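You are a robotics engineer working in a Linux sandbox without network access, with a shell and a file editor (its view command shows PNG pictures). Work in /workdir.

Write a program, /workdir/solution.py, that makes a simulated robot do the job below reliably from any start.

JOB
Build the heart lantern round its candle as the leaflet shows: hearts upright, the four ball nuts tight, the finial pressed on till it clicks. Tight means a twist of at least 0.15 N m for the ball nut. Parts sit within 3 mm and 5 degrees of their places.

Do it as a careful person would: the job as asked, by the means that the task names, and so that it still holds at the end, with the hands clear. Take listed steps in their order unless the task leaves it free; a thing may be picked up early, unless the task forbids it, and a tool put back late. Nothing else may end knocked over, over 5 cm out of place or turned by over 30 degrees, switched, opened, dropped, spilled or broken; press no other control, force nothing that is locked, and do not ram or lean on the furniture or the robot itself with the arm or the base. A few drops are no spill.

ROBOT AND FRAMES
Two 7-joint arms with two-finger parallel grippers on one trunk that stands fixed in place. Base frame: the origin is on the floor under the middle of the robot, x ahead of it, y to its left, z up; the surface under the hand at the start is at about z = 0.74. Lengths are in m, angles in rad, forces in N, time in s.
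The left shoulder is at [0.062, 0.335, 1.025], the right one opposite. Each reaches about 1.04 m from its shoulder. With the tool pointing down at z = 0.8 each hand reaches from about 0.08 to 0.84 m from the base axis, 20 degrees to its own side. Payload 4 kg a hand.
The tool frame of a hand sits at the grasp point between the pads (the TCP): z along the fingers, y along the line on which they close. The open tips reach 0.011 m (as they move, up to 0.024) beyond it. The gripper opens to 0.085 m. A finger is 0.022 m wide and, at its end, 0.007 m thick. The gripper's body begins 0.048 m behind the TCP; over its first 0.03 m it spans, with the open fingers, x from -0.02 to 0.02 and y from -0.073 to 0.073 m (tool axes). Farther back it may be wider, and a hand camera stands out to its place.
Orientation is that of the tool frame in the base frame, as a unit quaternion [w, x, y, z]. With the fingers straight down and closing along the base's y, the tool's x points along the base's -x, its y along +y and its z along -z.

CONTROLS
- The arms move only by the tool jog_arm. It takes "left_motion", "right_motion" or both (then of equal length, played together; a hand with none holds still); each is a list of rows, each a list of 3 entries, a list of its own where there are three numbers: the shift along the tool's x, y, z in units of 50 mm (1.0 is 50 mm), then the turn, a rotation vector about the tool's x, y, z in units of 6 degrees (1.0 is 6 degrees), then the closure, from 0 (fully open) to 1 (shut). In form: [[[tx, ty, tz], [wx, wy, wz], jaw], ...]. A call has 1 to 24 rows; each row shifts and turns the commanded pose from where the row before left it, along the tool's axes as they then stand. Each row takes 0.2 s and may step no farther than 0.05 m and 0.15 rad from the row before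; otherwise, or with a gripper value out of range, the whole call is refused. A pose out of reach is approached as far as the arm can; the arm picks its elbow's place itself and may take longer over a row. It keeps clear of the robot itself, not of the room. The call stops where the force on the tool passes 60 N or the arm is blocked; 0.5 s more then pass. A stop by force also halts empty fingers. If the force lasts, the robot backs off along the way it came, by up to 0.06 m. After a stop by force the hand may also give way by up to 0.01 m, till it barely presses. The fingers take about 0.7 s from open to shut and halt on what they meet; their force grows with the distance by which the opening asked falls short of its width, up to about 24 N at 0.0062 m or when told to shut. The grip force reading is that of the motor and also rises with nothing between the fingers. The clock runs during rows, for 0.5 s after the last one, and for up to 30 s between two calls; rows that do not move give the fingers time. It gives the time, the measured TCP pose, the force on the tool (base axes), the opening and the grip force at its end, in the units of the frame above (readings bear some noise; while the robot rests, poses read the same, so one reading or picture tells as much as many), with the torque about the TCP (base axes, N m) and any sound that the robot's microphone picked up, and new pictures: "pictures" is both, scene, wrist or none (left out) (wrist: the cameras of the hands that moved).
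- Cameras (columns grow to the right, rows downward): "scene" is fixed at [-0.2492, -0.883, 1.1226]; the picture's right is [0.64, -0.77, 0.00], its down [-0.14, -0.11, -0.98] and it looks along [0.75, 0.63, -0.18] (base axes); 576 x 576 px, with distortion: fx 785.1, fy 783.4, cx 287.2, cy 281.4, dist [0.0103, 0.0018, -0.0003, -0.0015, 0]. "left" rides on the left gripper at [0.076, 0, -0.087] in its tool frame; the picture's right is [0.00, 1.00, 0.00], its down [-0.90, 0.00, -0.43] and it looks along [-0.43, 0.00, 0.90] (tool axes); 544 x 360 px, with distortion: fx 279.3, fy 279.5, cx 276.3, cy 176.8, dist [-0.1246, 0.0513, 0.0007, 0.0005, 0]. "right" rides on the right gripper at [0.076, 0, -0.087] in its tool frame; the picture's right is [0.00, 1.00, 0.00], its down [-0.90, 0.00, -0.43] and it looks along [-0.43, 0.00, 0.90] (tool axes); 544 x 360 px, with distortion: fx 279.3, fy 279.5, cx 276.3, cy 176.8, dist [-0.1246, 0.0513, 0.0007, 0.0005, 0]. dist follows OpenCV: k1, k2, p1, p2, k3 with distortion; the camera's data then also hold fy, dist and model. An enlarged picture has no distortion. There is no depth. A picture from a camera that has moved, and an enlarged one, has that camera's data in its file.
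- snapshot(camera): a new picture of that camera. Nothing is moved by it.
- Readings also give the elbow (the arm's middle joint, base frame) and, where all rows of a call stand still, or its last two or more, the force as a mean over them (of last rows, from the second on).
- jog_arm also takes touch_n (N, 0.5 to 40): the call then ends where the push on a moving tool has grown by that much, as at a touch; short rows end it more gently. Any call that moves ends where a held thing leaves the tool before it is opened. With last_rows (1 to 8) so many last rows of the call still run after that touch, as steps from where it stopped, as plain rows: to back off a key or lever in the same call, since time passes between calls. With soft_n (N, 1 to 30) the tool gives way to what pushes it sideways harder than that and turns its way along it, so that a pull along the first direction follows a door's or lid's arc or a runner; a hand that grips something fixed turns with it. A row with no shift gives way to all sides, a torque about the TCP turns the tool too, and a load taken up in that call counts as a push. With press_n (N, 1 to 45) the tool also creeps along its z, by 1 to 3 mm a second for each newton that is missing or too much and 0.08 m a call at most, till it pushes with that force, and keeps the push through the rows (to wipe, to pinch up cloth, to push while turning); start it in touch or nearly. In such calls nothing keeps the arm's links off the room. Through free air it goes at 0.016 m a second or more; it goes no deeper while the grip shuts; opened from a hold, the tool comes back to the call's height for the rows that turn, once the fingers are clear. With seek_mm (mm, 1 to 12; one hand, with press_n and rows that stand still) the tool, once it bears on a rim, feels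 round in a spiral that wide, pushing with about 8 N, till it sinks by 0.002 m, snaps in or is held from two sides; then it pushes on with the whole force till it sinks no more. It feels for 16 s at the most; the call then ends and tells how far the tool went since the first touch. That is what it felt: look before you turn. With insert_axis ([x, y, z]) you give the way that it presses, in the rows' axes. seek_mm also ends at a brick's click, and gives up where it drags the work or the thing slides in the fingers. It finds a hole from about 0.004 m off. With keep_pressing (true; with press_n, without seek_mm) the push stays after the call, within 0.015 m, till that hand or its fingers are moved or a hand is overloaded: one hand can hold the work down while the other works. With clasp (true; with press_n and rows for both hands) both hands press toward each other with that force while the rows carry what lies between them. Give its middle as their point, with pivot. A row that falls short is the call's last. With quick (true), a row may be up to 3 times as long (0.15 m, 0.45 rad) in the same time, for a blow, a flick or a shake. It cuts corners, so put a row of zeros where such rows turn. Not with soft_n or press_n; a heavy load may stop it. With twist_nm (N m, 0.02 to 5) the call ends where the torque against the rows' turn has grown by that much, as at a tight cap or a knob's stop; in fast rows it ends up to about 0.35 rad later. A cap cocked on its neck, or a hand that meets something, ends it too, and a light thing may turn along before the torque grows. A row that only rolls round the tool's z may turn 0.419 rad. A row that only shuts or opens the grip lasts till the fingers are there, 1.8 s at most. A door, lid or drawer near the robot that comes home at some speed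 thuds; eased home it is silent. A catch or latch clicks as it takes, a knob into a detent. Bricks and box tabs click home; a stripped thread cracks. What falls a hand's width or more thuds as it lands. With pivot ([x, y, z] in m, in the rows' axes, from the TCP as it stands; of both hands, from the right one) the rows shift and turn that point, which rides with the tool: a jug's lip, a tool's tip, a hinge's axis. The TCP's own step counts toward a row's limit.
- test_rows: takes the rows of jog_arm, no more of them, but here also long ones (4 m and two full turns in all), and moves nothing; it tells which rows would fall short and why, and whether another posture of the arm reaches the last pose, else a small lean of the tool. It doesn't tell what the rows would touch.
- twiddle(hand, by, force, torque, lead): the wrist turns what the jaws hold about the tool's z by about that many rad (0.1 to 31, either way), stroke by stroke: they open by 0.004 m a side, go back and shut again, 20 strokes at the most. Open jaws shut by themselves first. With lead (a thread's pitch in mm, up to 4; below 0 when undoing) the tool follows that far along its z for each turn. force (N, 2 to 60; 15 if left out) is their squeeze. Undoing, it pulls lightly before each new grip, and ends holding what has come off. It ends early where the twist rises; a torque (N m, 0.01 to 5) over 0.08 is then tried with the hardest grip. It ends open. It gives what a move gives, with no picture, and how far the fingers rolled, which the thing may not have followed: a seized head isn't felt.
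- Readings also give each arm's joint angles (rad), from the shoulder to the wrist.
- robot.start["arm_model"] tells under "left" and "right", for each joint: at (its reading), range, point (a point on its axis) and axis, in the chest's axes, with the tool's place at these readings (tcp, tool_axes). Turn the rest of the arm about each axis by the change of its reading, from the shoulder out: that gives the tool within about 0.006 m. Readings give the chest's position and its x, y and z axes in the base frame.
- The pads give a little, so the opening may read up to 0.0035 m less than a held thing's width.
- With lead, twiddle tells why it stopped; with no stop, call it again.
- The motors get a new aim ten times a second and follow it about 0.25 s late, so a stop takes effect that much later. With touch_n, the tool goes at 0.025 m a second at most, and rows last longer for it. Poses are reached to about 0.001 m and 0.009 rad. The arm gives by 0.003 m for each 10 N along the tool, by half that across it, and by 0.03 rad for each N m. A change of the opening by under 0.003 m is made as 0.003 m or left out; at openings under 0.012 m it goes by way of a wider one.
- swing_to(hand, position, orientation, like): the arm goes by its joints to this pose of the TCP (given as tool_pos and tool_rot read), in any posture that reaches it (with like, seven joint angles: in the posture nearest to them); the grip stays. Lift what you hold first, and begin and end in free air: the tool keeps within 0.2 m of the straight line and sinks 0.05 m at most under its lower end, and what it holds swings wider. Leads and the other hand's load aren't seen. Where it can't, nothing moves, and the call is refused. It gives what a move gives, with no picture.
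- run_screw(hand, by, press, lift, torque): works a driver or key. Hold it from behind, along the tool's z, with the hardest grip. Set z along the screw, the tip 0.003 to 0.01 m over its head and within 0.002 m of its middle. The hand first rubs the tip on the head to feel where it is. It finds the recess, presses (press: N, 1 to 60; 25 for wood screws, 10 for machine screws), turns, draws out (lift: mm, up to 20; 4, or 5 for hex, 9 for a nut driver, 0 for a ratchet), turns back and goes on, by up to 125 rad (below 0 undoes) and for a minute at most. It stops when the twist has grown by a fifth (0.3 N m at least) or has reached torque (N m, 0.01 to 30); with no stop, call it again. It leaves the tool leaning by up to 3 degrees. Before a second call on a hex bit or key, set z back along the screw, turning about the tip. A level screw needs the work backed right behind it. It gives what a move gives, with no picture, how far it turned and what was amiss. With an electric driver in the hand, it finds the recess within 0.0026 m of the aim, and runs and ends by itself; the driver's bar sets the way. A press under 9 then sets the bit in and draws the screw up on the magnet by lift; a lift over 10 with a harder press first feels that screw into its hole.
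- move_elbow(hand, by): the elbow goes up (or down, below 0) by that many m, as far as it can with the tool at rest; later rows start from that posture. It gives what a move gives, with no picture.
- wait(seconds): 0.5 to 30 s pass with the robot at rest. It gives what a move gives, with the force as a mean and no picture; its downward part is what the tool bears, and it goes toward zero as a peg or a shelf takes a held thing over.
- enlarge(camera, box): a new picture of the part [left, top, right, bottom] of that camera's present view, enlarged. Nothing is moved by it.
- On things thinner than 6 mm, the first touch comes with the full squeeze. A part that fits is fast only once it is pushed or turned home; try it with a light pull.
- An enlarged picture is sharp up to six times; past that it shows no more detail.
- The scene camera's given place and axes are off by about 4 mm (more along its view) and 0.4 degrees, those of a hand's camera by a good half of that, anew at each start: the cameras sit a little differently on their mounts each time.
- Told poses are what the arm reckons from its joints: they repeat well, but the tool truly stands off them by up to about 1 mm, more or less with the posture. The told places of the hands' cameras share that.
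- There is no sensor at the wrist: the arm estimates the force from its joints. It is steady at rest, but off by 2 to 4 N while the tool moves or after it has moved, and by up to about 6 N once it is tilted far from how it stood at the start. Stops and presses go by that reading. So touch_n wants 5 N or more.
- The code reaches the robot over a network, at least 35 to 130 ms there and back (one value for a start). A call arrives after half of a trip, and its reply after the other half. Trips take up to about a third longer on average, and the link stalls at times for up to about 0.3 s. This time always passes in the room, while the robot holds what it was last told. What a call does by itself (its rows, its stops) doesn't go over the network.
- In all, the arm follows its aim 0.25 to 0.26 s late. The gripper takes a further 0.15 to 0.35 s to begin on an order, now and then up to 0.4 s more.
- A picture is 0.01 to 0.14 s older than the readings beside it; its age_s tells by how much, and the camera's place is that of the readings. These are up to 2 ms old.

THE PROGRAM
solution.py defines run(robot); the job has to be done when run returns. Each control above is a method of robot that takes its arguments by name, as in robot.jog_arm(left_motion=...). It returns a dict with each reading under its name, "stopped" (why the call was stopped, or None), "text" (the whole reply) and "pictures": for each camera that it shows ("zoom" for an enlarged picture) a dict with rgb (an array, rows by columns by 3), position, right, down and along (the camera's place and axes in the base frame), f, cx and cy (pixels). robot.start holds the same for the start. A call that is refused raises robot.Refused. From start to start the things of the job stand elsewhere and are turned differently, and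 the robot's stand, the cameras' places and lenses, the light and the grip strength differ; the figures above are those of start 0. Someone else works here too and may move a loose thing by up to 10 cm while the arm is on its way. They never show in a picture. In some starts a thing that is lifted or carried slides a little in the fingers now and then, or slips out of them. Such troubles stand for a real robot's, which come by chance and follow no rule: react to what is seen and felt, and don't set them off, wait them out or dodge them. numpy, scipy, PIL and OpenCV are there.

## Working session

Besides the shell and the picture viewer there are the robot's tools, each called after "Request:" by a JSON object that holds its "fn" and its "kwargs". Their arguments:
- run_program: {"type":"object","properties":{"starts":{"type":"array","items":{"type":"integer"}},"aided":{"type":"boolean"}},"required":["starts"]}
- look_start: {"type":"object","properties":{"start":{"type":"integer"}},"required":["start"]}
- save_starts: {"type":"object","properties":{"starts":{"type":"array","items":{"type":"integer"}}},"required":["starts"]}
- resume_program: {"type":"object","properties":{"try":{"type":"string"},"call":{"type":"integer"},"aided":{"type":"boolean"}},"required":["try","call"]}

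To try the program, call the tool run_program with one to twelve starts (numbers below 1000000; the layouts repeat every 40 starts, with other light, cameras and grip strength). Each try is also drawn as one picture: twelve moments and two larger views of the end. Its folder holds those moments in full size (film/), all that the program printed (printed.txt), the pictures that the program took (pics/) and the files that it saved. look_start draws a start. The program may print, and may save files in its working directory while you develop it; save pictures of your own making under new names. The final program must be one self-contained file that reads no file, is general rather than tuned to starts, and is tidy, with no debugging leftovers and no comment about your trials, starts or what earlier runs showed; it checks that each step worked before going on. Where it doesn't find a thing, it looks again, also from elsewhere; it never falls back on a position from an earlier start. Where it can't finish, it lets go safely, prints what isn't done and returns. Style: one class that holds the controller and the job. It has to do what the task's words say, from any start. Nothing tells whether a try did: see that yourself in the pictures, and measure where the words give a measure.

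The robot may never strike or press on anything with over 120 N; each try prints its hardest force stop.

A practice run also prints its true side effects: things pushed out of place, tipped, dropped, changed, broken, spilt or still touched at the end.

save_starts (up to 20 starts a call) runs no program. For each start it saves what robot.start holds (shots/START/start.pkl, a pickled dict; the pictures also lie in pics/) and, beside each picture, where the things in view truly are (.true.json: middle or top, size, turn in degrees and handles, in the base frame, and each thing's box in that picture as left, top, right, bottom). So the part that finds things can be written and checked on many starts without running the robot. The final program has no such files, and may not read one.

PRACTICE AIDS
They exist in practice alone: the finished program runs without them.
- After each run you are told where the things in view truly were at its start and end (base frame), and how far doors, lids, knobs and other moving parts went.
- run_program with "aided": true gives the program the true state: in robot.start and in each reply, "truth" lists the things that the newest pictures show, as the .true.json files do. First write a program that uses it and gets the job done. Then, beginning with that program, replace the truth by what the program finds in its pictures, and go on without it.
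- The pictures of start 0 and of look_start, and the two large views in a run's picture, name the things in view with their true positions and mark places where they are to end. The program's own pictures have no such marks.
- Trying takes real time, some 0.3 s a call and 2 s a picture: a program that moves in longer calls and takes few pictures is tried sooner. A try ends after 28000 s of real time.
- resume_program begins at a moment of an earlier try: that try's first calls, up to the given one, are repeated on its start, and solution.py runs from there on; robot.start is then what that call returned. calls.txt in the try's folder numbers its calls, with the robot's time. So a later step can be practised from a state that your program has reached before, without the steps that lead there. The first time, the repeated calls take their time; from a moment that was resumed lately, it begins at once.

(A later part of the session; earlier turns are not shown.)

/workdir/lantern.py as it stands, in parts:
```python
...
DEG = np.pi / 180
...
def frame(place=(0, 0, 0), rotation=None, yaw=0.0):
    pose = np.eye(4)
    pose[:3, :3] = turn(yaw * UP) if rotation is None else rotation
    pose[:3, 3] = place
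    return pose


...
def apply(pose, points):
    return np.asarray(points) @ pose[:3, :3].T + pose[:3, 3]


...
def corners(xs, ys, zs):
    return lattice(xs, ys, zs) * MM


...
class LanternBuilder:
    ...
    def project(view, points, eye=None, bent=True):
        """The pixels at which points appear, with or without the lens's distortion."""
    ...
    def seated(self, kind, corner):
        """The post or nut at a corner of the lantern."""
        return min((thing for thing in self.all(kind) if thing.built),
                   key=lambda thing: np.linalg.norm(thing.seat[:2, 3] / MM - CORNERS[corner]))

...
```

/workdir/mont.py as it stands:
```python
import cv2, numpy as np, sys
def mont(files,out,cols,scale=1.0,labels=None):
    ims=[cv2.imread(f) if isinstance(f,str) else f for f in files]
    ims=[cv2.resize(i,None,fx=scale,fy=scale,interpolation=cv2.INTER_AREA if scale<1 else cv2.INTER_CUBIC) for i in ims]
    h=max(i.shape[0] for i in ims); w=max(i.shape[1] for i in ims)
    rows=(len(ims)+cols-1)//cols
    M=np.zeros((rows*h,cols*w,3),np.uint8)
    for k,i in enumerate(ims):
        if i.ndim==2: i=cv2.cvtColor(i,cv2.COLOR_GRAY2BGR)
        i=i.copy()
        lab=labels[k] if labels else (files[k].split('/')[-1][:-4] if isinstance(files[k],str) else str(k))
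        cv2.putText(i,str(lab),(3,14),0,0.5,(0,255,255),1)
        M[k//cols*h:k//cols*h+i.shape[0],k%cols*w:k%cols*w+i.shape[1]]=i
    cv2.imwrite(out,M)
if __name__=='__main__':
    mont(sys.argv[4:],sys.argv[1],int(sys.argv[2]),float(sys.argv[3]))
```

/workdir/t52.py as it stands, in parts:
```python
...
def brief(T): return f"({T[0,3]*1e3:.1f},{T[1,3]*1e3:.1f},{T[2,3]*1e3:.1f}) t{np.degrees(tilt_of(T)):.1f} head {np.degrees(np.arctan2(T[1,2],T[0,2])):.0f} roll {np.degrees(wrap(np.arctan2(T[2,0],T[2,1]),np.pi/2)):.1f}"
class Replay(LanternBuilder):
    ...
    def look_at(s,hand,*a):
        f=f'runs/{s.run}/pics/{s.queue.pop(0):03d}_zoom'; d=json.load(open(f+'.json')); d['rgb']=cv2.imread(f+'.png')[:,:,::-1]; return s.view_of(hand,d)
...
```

Request:
{"fn": "resume_program", "kwargs": {"try": "043_start29", "call": 229, "aided": true}}

```text
start 29: the program ran to its end; ended at 362 s after 1 calls; force stops 0; side effects: none; picture: runs/046_start29/film.png
truly, at the start (base frame, m): lantern base middle [0.59, 0.075, 0.749], turned -133.0 degrees; corner post middle [0.617, 0.5, 0.821], turned -77.0 degrees; red heart panel middle [0.665, -0.127, 0.807], turned -81.0 degrees; corner post middle [0.63, 0.444, 0.821], turned -77.0 degrees; pink heart panel middle [0.686, -0.253, 0.807], turned -81.0 degrees; corner post middle [0.644, 0.387, 0.821], turned -77.0 degrees; red heart panel middle [0.632, -0.262, 0.807], turned -81.0 degrees; corner post middle [0.657, 0.331, 0.821], turned -77.0 degrees; pink heart panel middle [0.61, -0.136, 0.807], turned -81.0 degrees; gold candle cup middle [0.545, 0.394, 0.769], turned -77.0 degrees; battery pillar candle middle [0.526, 0.471, 0.799], turned -77.0 degrees; lantern roof middle [0.491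, -0.221, 0.787], turned -81.0 degrees; ball nut middle [0.429, 0.572, 0.751], turned 115.0 degrees; ball nut middle [0.456, 0.367, 0.766], turned 24.0 degrees; ball nut middle [0.493, 0.586, 0.751], turned -103.0 degrees; ball nut middle [0.536, 0.209, 0.751], turned 57.0 degrees
truly, at the end (base frame, m): lantern base middle [0.489, 0.017, 0.749], turned -92.0 degrees; corner post middle [0.437, 0.074, 0.824], turned 88.0 degrees; red heart panel middle [0.665, -0.127, 0.807], turned -81.0 degrees; corner post middle [0.546, 0.07, 0.824], turned 0.0 degrees; pink heart panel middle [0.686, -0.253, 0.807], turned -81.0 degrees; corner post middle [0.543, -0.04, 0.824], turned -92.0 degrees; red heart panel middle [0.545, 0.016, 0.822], turned 88.0 degrees; corner post middle [0.449, -0.037, 0.83], turned 178.0 degrees; pink heart panel middle [0.61, -0.136, 0.807], turned -81.0 degrees; gold candle cup middle [0.489, 0.017, 0.759], turned -76.0 degrees; battery pillar candle middle [0.489, 0.017, 0.793], turned -143.0 degrees; lantern roof middle [0.491, -0.221, 0.787], turned -81.0 degrees; ball nut middle [0.429, 0.572, 0.751], turned 115.0 degrees; ball nut middle [0.449, 0.452, 0.766], turned 17.0 degrees; ball nut middle [0.493, 0.586, 0.751], turned -103.0 degrees; ball nut middle [0.407, 0.19, 0.751], turned 42.0 degrees
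362.0 [0.696, -0.121, 0.9166] 0.0209 [0.45, 0.3861, 1.0803]
lantern base [0.489, 0.017, 0.749] 0
corner post [0.437, 0.074, 0.824] 0
corner post [0.546, 0.07, 0.824] 0
corner post [0.543, -0.04, 0.824] 0
corner post [0.449, -0.037, 0.83] 13
```

```bash
cd /workdir && sed -n 205,229p runs/043_start29/calls.txt | tr '\n' ';'
```

```text
205 327.7 s move_elbow;206 327.8 s enlarge;207 329.0 s jog_arm;208 331.4 s jog_arm;209 332.7 s jog_arm;210 334.5 s jog_arm;211 336.3 s jog_arm;212 341.7 s jog_arm;213 341.7 s enlarge;214 342.1 s enlarge;215 342.4 s enlarge;216 344.1 s jog_arm;217 344.2 s enlarge;218 346.5 s jog_arm;219 346.6 s snapshot;220 347.7 s jog_arm;221 347.8 s enlarge;222 353.8 s jog_arm;223 355.3 s jog_arm;224 356.4 s jog_arm;225 357.8 s jog_arm;226 358.8 s jog_arm;227 360.8 s jog_arm;228 362.0 s jog_arm;229 362.0 s enlarge;
```

Request:
{"fn": "resume_program", "kwargs": {"try": "043_start29", "call": 224, "aided": true}}

```text
start 29: the program ran to its end; ended at 357 s after 1 calls; force stops 0; side effects: none; picture: runs/047_start29/film.png
truly, at the start (base frame, m): lantern base middle [0.59, 0.075, 0.749], turned -133.0 degrees; corner post middle [0.617, 0.5, 0.821], turned -77.0 degrees; red heart panel middle [0.665, -0.127, 0.807], turned -81.0 degrees; corner post middle [0.63, 0.444, 0.821], turned -77.0 degrees; pink heart panel middle [0.686, -0.253, 0.807], turned -81.0 degrees; corner post middle [0.644, 0.387, 0.821], turned -77.0 degrees; red heart panel middle [0.632, -0.262, 0.807], turned -81.0 degrees; corner post middle [0.657, 0.331, 0.821], turned -77.0 degrees; pink heart panel middle [0.61, -0.136, 0.807], turned -81.0 degrees; gold candle cup middle [0.545, 0.394, 0.769], turned -77.0 degrees; battery pillar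 candle middle [0.526, 0.471, 0.799], turned -77.0 degrees; lantern roof middle [0.491, -0.221, 0.787], turned -81.0 degrees; ball nut middle [0.429, 0.572, 0.751], turned 115.0 degrees; ball nut middle [0.456, 0.367, 0.766], turned 24.0 degrees; ball nut middle [0.493, 0.586, 0.751], turned -103.0 degrees; ball nut middle [0.536, 0.209, 0.751], turned 57.0 degrees
truly, at the end (base frame, m): lantern base middle [0.489, 0.017, 0.749], turned -92.0 degrees; corner post middle [0.437, 0.074, 0.824], turned 88.0 degrees; red heart panel middle [0.665, -0.127, 0.807], turned -81.0 degrees; corner post middle [0.546, 0.07, 0.824], turned 0.0 degrees; pink heart panel middle [0.686, -0.253, 0.807], turned -81.0 degrees; corner post middle [0.543, -0.04, 0.824], turned -92.0 degrees; red heart panel middle [0.545, 0.016, 0.822], turned 88.0 degrees; corner post middle [0.449, -0.037, 0.83], turned 178.0 degrees; pink heart panel middle [0.61, -0.136, 0.807], turned -81.0 degrees; gold candle cup middle [0.489, 0.017, 0.759], turned -76.0 degrees; battery pillar candle middle [0.489, 0.017, 0.793], turned -143.0 degrees; lantern roof middle [0.491, -0.221, 0.787], turned -81.0 degrees; ball nut middle [0.429, 0.572, 0.751], turned 115.0 degrees; ball nut middle [0.449, 0.452, 0.766], turned 17.0 degrees; ball nut middle [0.493, 0.586, 0.751], turned -103.0 degrees; ball nut middle [0.407, 0.19, 0.751], turned 42.0 degrees
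356.4 [0.5451, 0.0161, 0.8719] 0.0209 [0.4502, 0.3862, 1.0804]
lantern base [0.489, 0.017, 0.749] 0
corner post [0.437, 0.074, 0.824] 0
corner post [0.546, 0.07, 0.824] 0
corner post [0.543, -0.04, 0.824] 0
corner post [0.449, -0.037, 0.83] 13
```

Request:
{"fn": "resume_program", "kwargs": {"try": "043_start29", "call": 221, "aided": true}}

```text
start 29: the program ran to its end; ended at 348 s after 1 calls; force stops 0; side effects: lantern panel is still touched; picture: runs/048_start29/film.png
truly, at the start (base frame, m): lantern base middle [0.59, 0.075, 0.749], turned -133.0 degrees; corner post middle [0.617, 0.5, 0.821], turned -77.0 degrees; red heart panel middle [0.665, -0.127, 0.807], turned -81.0 degrees; corner post middle [0.63, 0.444, 0.821], turned -77.0 degrees; pink heart panel middle [0.686, -0.253, 0.807], turned -81.0 degrees; corner post middle [0.644, 0.387, 0.821], turned -77.0 degrees; red heart panel middle [0.632, -0.262, 0.807], turned -81.0 degrees; corner post middle [0.657, 0.331, 0.821], turned -77.0 degrees; pink heart panel middle [0.61, -0.136, 0.807], turned -81.0 degrees; gold candle cup middle [0.545, 0.394, 0.769], turned -77.0 degrees; battery pillar candle middle [0.526, 0.471, 0.799], turned -77.0 degrees; lantern roof middle [0.491, -0.221, 0.787], turned -81.0 degrees; ball nut middle [0.429, 0.572, 0.751], turned 115.0 degrees; ball nut middle [0.456, 0.367, 0.766], turned 24.0 degrees; ball nut middle [0.493, 0.586, 0.751], turned -103.0 degrees; ball nut middle [0.536, 0.209, 0.751], turned 57.0 degrees
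truly, at the end (base frame, m): lantern base middle [0.489, 0.017, 0.749], turned -92.0 degrees; corner post middle [0.437, 0.074, 0.824], turned 88.0 degrees; red heart panel middle [0.665, -0.127, 0.807], turned -81.0 degrees; corner post middle [0.546, 0.07, 0.824], turned 0.0 degrees; pink heart panel middle [0.686, -0.253, 0.807], turned -81.0 degrees; corner post middle [0.543, -0.04, 0.824], turned -92.0 degrees; red heart panel middle [0.544, 0.016, 0.944], turned 88.0 degrees; corner post middle [0.449, -0.037, 0.83], turned 178.0 degrees; pink heart panel middle [0.61, -0.136, 0.807], turned -81.0 degrees; gold candle cup middle [0.489, 0.017, 0.759], turned -76.0 degrees; battery pillar candle middle [0.489, 0.017, 0.793], turned -143.0 degrees; lantern roof middle [0.491, -0.221, 0.787], turned -81.0 degrees; ball nut middle [0.429, 0.572, 0.751], turned 115.0 degrees; ball nut middle [0.449, 0.452, 0.766], turned 17.0 degrees; ball nut middle [0.493, 0.586, 0.751], turned -103.0 degrees; ball nut middle [0.407, 0.19, 0.751], turned 42.0 degrees
347.8 [0.5446, 0.0167, 0.9936] 0.0041 [0.45, 0.386, 1.0803]
lantern base [0.489, 0.017, 0.749] 0
corner post [0.437, 0.074, 0.824] 0
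corner post [0.546, 0.07, 0.824] 0
corner post [0.543, -0.04, 0.824] 0
corner post [0.449, -0.037, 0.83] 13
```

```bash
cd /workdir && cat > t57.py <<'E'
from t52 import *
s=Replay('044_start29/red_panel_1','043_start29','left',.035); t=s.seated('post',0); print(brief(t.pose))
ims=[]
for n in (154,155,173,190,210,229,251,255,259):
    s.hand='left' if n<240 else 'right'; s.queue=[n]; v=s.look_at(s.hand); im=v.rgb[:,:,::-1].astype(np.uint8).copy()
    P=frame([.433,-.036,.746],yaw=-2*DEG)
    for cl in (corners((-9,9),(-9,9),(141,)),corners((-9,9),(-9,9),(12,))):
        cv2.polylines(im,[cv2.convexHull(np.int32(s.project(v,apply(P,cl))))],True,(0,255,0))
    cv2.imwrite(f'v/p{n}.png',im)
E
python3 t57.py; python3 mont.py v/a.png 3 1 v/p{154,155,173,190,210,229,251,255,259}.png
```

```text
(436.3,-35.5,746.0) t0.0 head 0 roll 0.0
```

View /workdir/v/a.png

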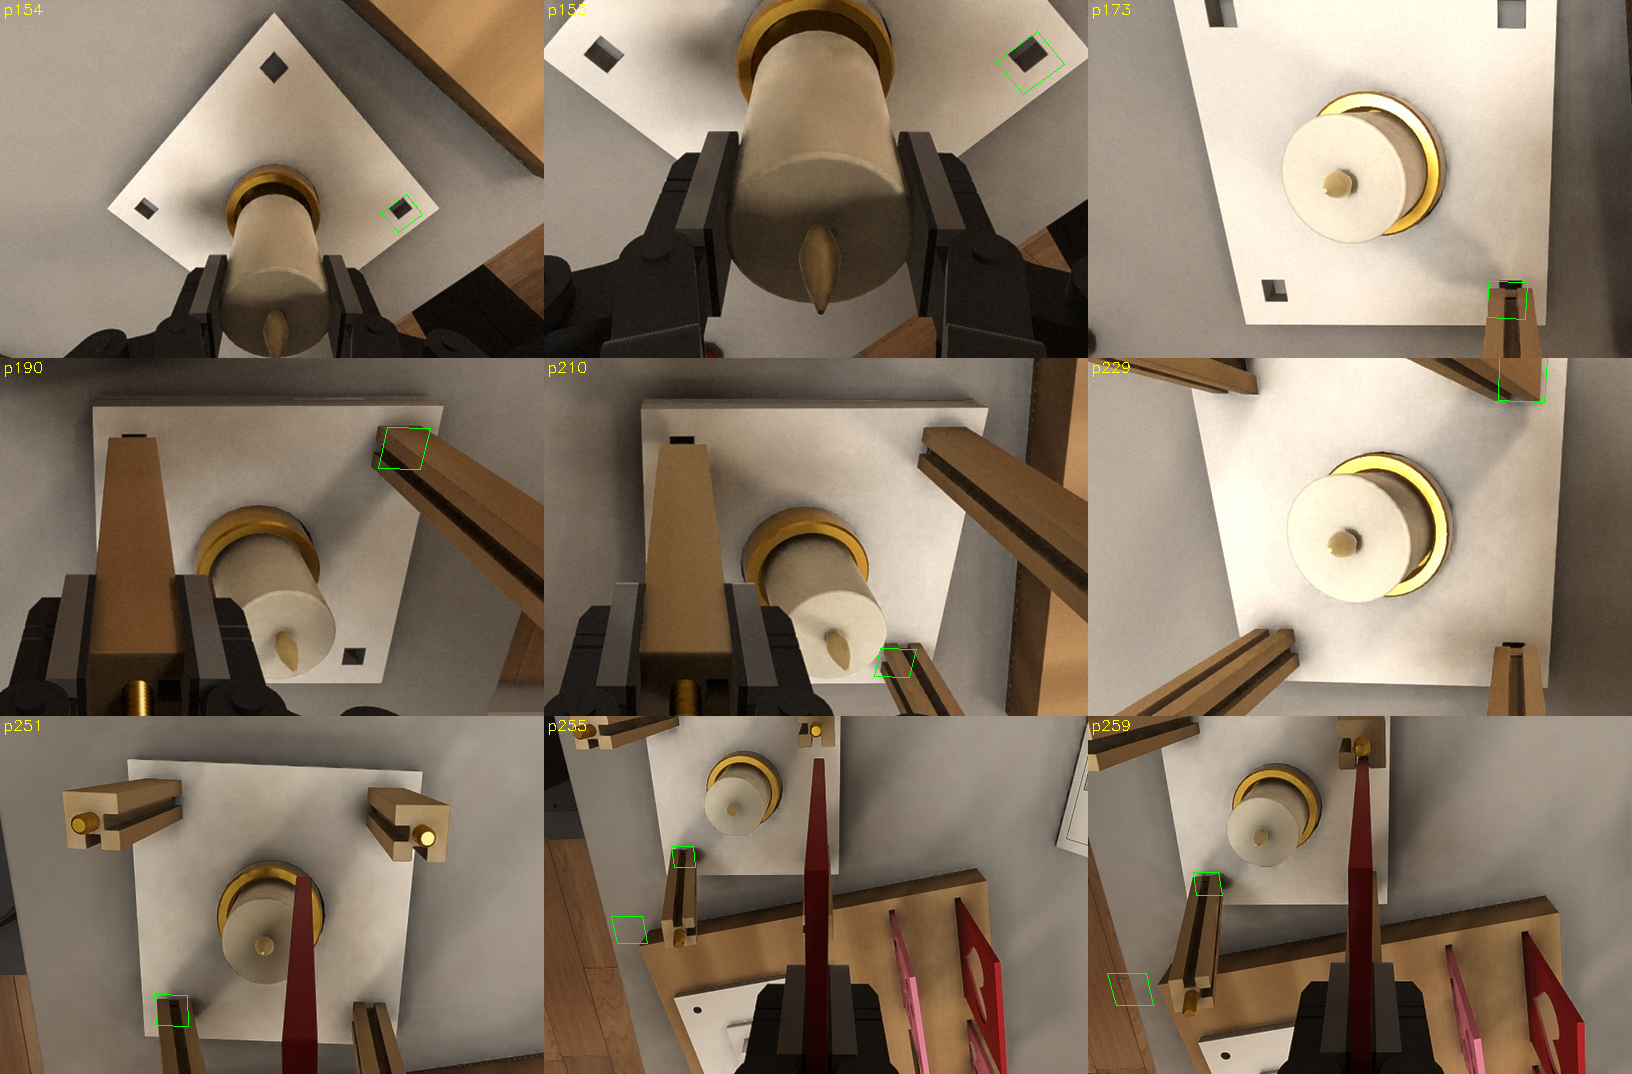

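```bash
cd /workdir && sed -i 's/for cl in (corners((-9,9),(-9,9),(141,)),corners((-9,9),(-9,9),(12,))):/for cl in (corners((-9,9),(-9,9),(12,141)),):/; s/(154,155,173,190,210,229,251,255,259)/(173,174,190,191,193,210,211,229,230,232)/' t57.py && python3 t57.py; python3 mont.py v/a.png 3 1 v/p{174,190,191,193,210,211,229,230,232}.png; sed -n 140,206p runs/043_start29/calls.txt | tr '\n' ';'
```

```text
(436.3,-35.5,746.0) t0.0 head 0 roll 0.0
140 230.7 s jog_arm;141 232.7 s jog_arm;142 232.8 s enlarge;143 233.2 s enlarge;144 234.4 s jog_arm;145 236.0 s jog_arm;146 237.6 s jog_arm;147 238.9 s jog_arm;148 239.9 s jog_arm;149 243.1 s jog_arm;150 243.2 s enlarge;151 244.4 s jog_arm;152 246.8 s jog_arm;153 248.1 s jog_arm;154 249.3 s jog_arm;155 250.9 s jog_arm;156 254.0 s jog_arm;157 256.0 s jog_arm;158 256.1 s enlarge;159 256.4 s enlarge;160 257.7 s jog_arm;161 257.7 s enlarge;162 259.1 s jog_arm;163 260.6 s jog_arm;164 262.4 s jog_arm;165 263.8 s jog_arm;166 264.8 s jog_arm;167 268.1 s jog_arm;168 268.2 s enlarge;169 269.4 s jog_arm;170 271.7 s jog_arm;171 272.9 s jog_arm;172 274.1 s jog_arm;173 275.6 s jog_arm;174 278.6 s jog_arm;175 280.6 s jog_arm;176 280.7 s enlarge;177 281.0 s enlarge;178 282.3 s jog_arm;179 283.9 s jog_arm;180 285.5 s jog_arm;181 286.9 s jog_arm;182 287.8 s jog_arm;183 291.4 s jog_arm;184 291.5 s enlarge;185 292.6 s jog_arm;186 295.0 s jog_arm;187 296.4 s jog_arm;188 297.5 s jog_arm;189 299.1 s jog_arm;190 304.5 s jog_arm;191 305.9 s jog_arm;192 307.9 s jog_arm;193 307.9 s enlarge;194 308.3 s enlarge;195 309.8 s jog_arm;196 309.9 s enlarge;197 311.2 s jog_arm;198 312.9 s jog_arm;199 314.9 s jog_arm;200 316.3 s jog_arm;201 318.1 s jog_arm;202 321.5 s jog_arm;203 324.5 s jog_arm;204 326.6 s jog_arm;205 327.7 s move_elbow;206 327.8 s enlarge;
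```

View /workdir/v/a.png

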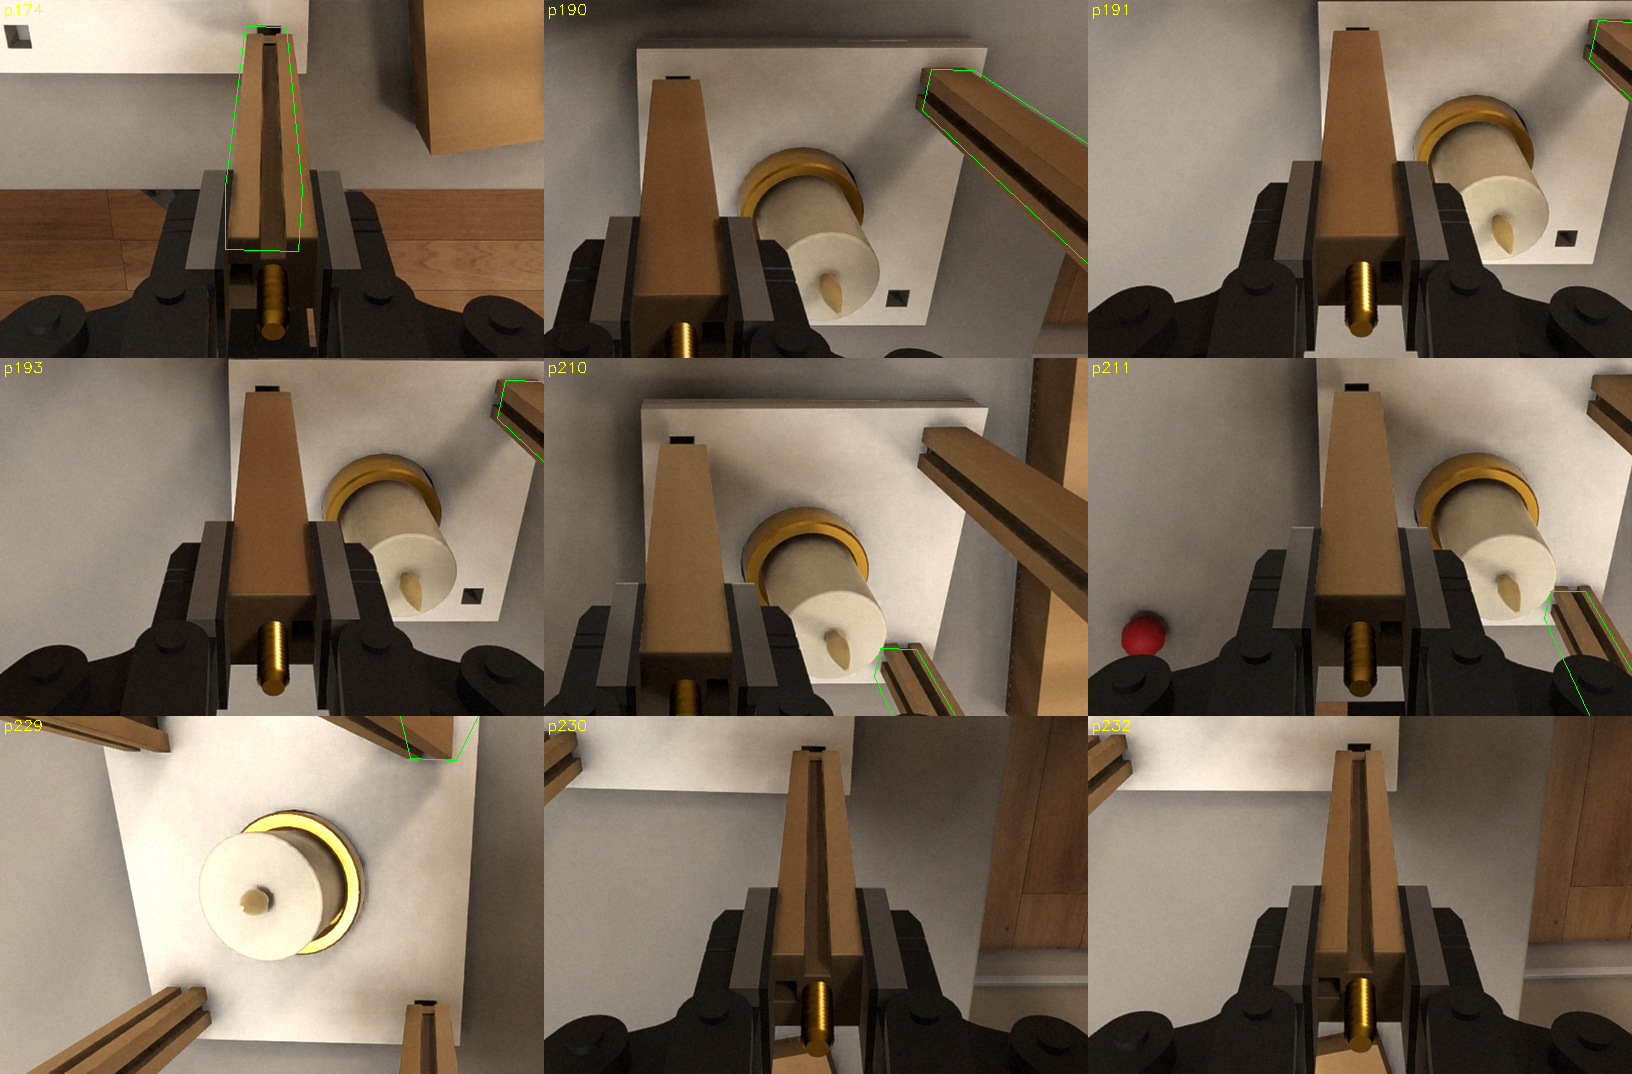

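```bash
cd /workdir && cat > solution.py <<'E'
def run(robot):
    r=robot.snapshot(camera='scene')
    print({k:robot.start[k] for k in ('t','left_tool_pos','left_tool_rot','left_contact_force','left_wrist_torque','left_grip_width','stopped')})
    for x in r['truth']:
        if 'post' in x['name'] or 'base' in x['name']: print(x['name'],x['centre'],x.get('tilt'),x['yaw'])
E
```

```text
(no output)
```

```bash
cd /workdir && cat solution.py && ls && wc -l src/*.py && sed -n 172,195p runs/043_start29/calls.txt | cut -c1-260
```

```text
def run(robot):
    r=robot.snapshot(camera='scene')
    print({k:robot.start[k] for k in ('t','left_tool_pos','left_tool_rot','left_contact_force','left_wrist_torque','left_grip_width','stopped')})
    for x in r['truth']:
        if 'post' in x['name'] or 'base' in x['name']: print(x['name'],x['centre'],x.get('tilt'),x['yaw'])
__pycache__
build.py
ck.py
ckpt
core0.py
dev.py
e1.py
e2.py
e3.py
ed.py
final_043.py
homes.npy
ik.py
lantern.py
lantern_old.py
late28.pkl
lib0.py
mock.py
mock2.py
mont.py
o1.txt
o2.txt
p1.py
panelcases.pkl
pics
racks.npy
runs
shots
solution.py
src
src_038
src_042
src_043
src_old
start0
sv.py
t1.py
t10.py
t11.py
t12.py
t13.py
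t14.py
t15.py
t16.py
t17.py
t18.py
t2.py
t20.py
t21.py
t22.py
t23.py
t24.py
t25.py
t26.py
t27.py
t28.py
t29.py
t3.py
t30.py
t31.py
t32.py
t33.py
t34.py
t35.py
t36.py
t37.py
t38.py
t39.py
t4.py
t40.py
t41.py
t42.py
t43.py
t44.py
t45.py
t46.py
t47.py
t48.py
t49.py
t4b.py
t5.py
t50.py
t51.py
t52.py
t53.py
t54.py
t55.py
t56.py
t57.py
t6.py
t7.py
t8.py
t9.py
v
vis0.py
x_a.py
x_b.py
x_c.py
x_d.py
x_e.py
x_f.py
x_g.py
x_h.py
x_r.py
x_s.py
x_survey.py
x_t.py
x_w.py
   232 src/10_head.py
   185 src/20_kit.py
   279 src/30_motion.py
   246 src/40_vision.py
   277 src/50_find.py
   213 src/60_handle.py
   215 src/70_job.py
   143 src/75_panel.py
   185 src/80_top.py
    76 src/90_run.py
  2051 total
172 274.1 s jog_arm
173 275.6 s jog_arm
174 278.6 s jog_arm
175 280.6 s jog_arm
176 280.7 s enlarge
177 281.0 s enlarge
178 282.3 s jog_arm
179 283.9 s jog_arm
180 285.5 s jog_arm
181 286.9 s jog_arm
182 287.8 s jog_arm
183 291.4 s jog_arm
184 291.5 s enlarge
185 292.6 s jog_arm
186 295.0 s jog_arm
187 296.4 s jog_arm
188 297.5 s jog_arm
189 299.1 s jog_arm
190 304.5 s jog_arm
191 305.9 s jog_arm
192 307.9 s jog_arm
193 307.9 s enlarge
194 308.3 s enlarge
195 309.8 s jog_arm
```

Request:
{"fn": "resume_program", "kwargs": {"try": "043_start29", "call": 181, "aided": true}}

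```text
start 29: the program ran to its end; ended at 287 s after 1 calls; force stops 0; side effects: none; picture: runs/049_start29/film.png
truly, at the start (base frame, m): lantern base middle [0.59, 0.075, 0.749], turned -133.0 degrees; corner post middle [0.617, 0.5, 0.821], turned -77.0 degrees; red heart panel middle [0.665, -0.127, 0.807], turned -81.0 degrees; corner post middle [0.63, 0.444, 0.821], turned -77.0 degrees; pink heart panel middle [0.686, -0.253, 0.807], turned -81.0 degrees; corner post middle [0.644, 0.387, 0.821], turned -77.0 degrees; red heart panel middle [0.632, -0.262, 0.807], turned -81.0 degrees; corner post middle [0.657, 0.331, 0.821], turned -77.0 degrees; pink heart panel middle [0.61, -0.136, 0.807], turned -81.0 degrees; gold candle cup middle [0.545, 0.394, 0.769], turned -77.0 degrees; battery pillar candle middle [0.526, 0.471, 0.799], turned -77.0 degrees; lantern roof middle [0.491, -0.221, 0.787], turned -81.0 degrees; ball nut middle [0.429, 0.572, 0.751], turned 115.0 degrees; ball nut middle [0.456, 0.367, 0.766], turned 24.0 degrees; ball nut middle [0.493, 0.586, 0.751], turned -103.0 degrees; ball nut middle [0.536, 0.209, 0.751], turned 57.0 degrees
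truly, at the end (base frame, m): lantern base middle [0.489, 0.017, 0.749], turned -92.0 degrees; corner post middle [0.617, 0.5, 0.821], turned -77.0 degrees; red heart panel middle [0.665, -0.127, 0.807], turned -81.0 degrees; corner post middle [0.546, 0.071, 0.824], turned 0.0 degrees; pink heart panel middle [0.686, -0.253, 0.807], turned -81.0 degrees; corner post middle [0.542, -0.04, 0.824], turned -92.0 degrees; red heart panel middle [0.632, -0.262, 0.807], turned -81.0 degrees; corner post middle [0.449, -0.037, 0.83], turned 178.0 degrees; pink heart panel middle [0.61, -0.136, 0.807], turned -81.0 degrees; gold candle cup middle [0.489, 0.017, 0.759], turned -76.0 degrees; battery pillar candle middle [0.489, 0.017, 0.793], turned -143.0 degrees; lantern roof middle [0.491, -0.221, 0.787], turned -81.0 degrees; ball nut middle [0.429, 0.572, 0.751], turned 115.0 degrees; ball nut middle [0.449, 0.452, 0.766], turned 17.0 degrees; ball nut middle [0.493, 0.586, 0.751], turned -103.0 degrees; ball nut middle [0.407, 0.19, 0.751], turned 42.0 degrees
{'t': 286.9, 'left_tool_pos': [0.5461, 0.0723, 0.9295], 'left_tool_rot': [0.001, 1.0, -0.004, 0.0], 'left_contact_force': [0.3, -1.2, 0.5], 'left_wrist_torque': [0.13, -0.06, -0.01], 'left_grip_width': 0.0351, 'stopped': None}
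lantern base [0.489, 0.017, 0.749] 0 -92.0
corner post [0.617, 0.5, 0.821] 0 -77.0
corner post [0.546, 0.071, 0.824] 0 0.0
corner post [0.542, -0.04, 0.824] 0 -92.0
corner post [0.449, -0.037, 0.83] 13 178.0
```

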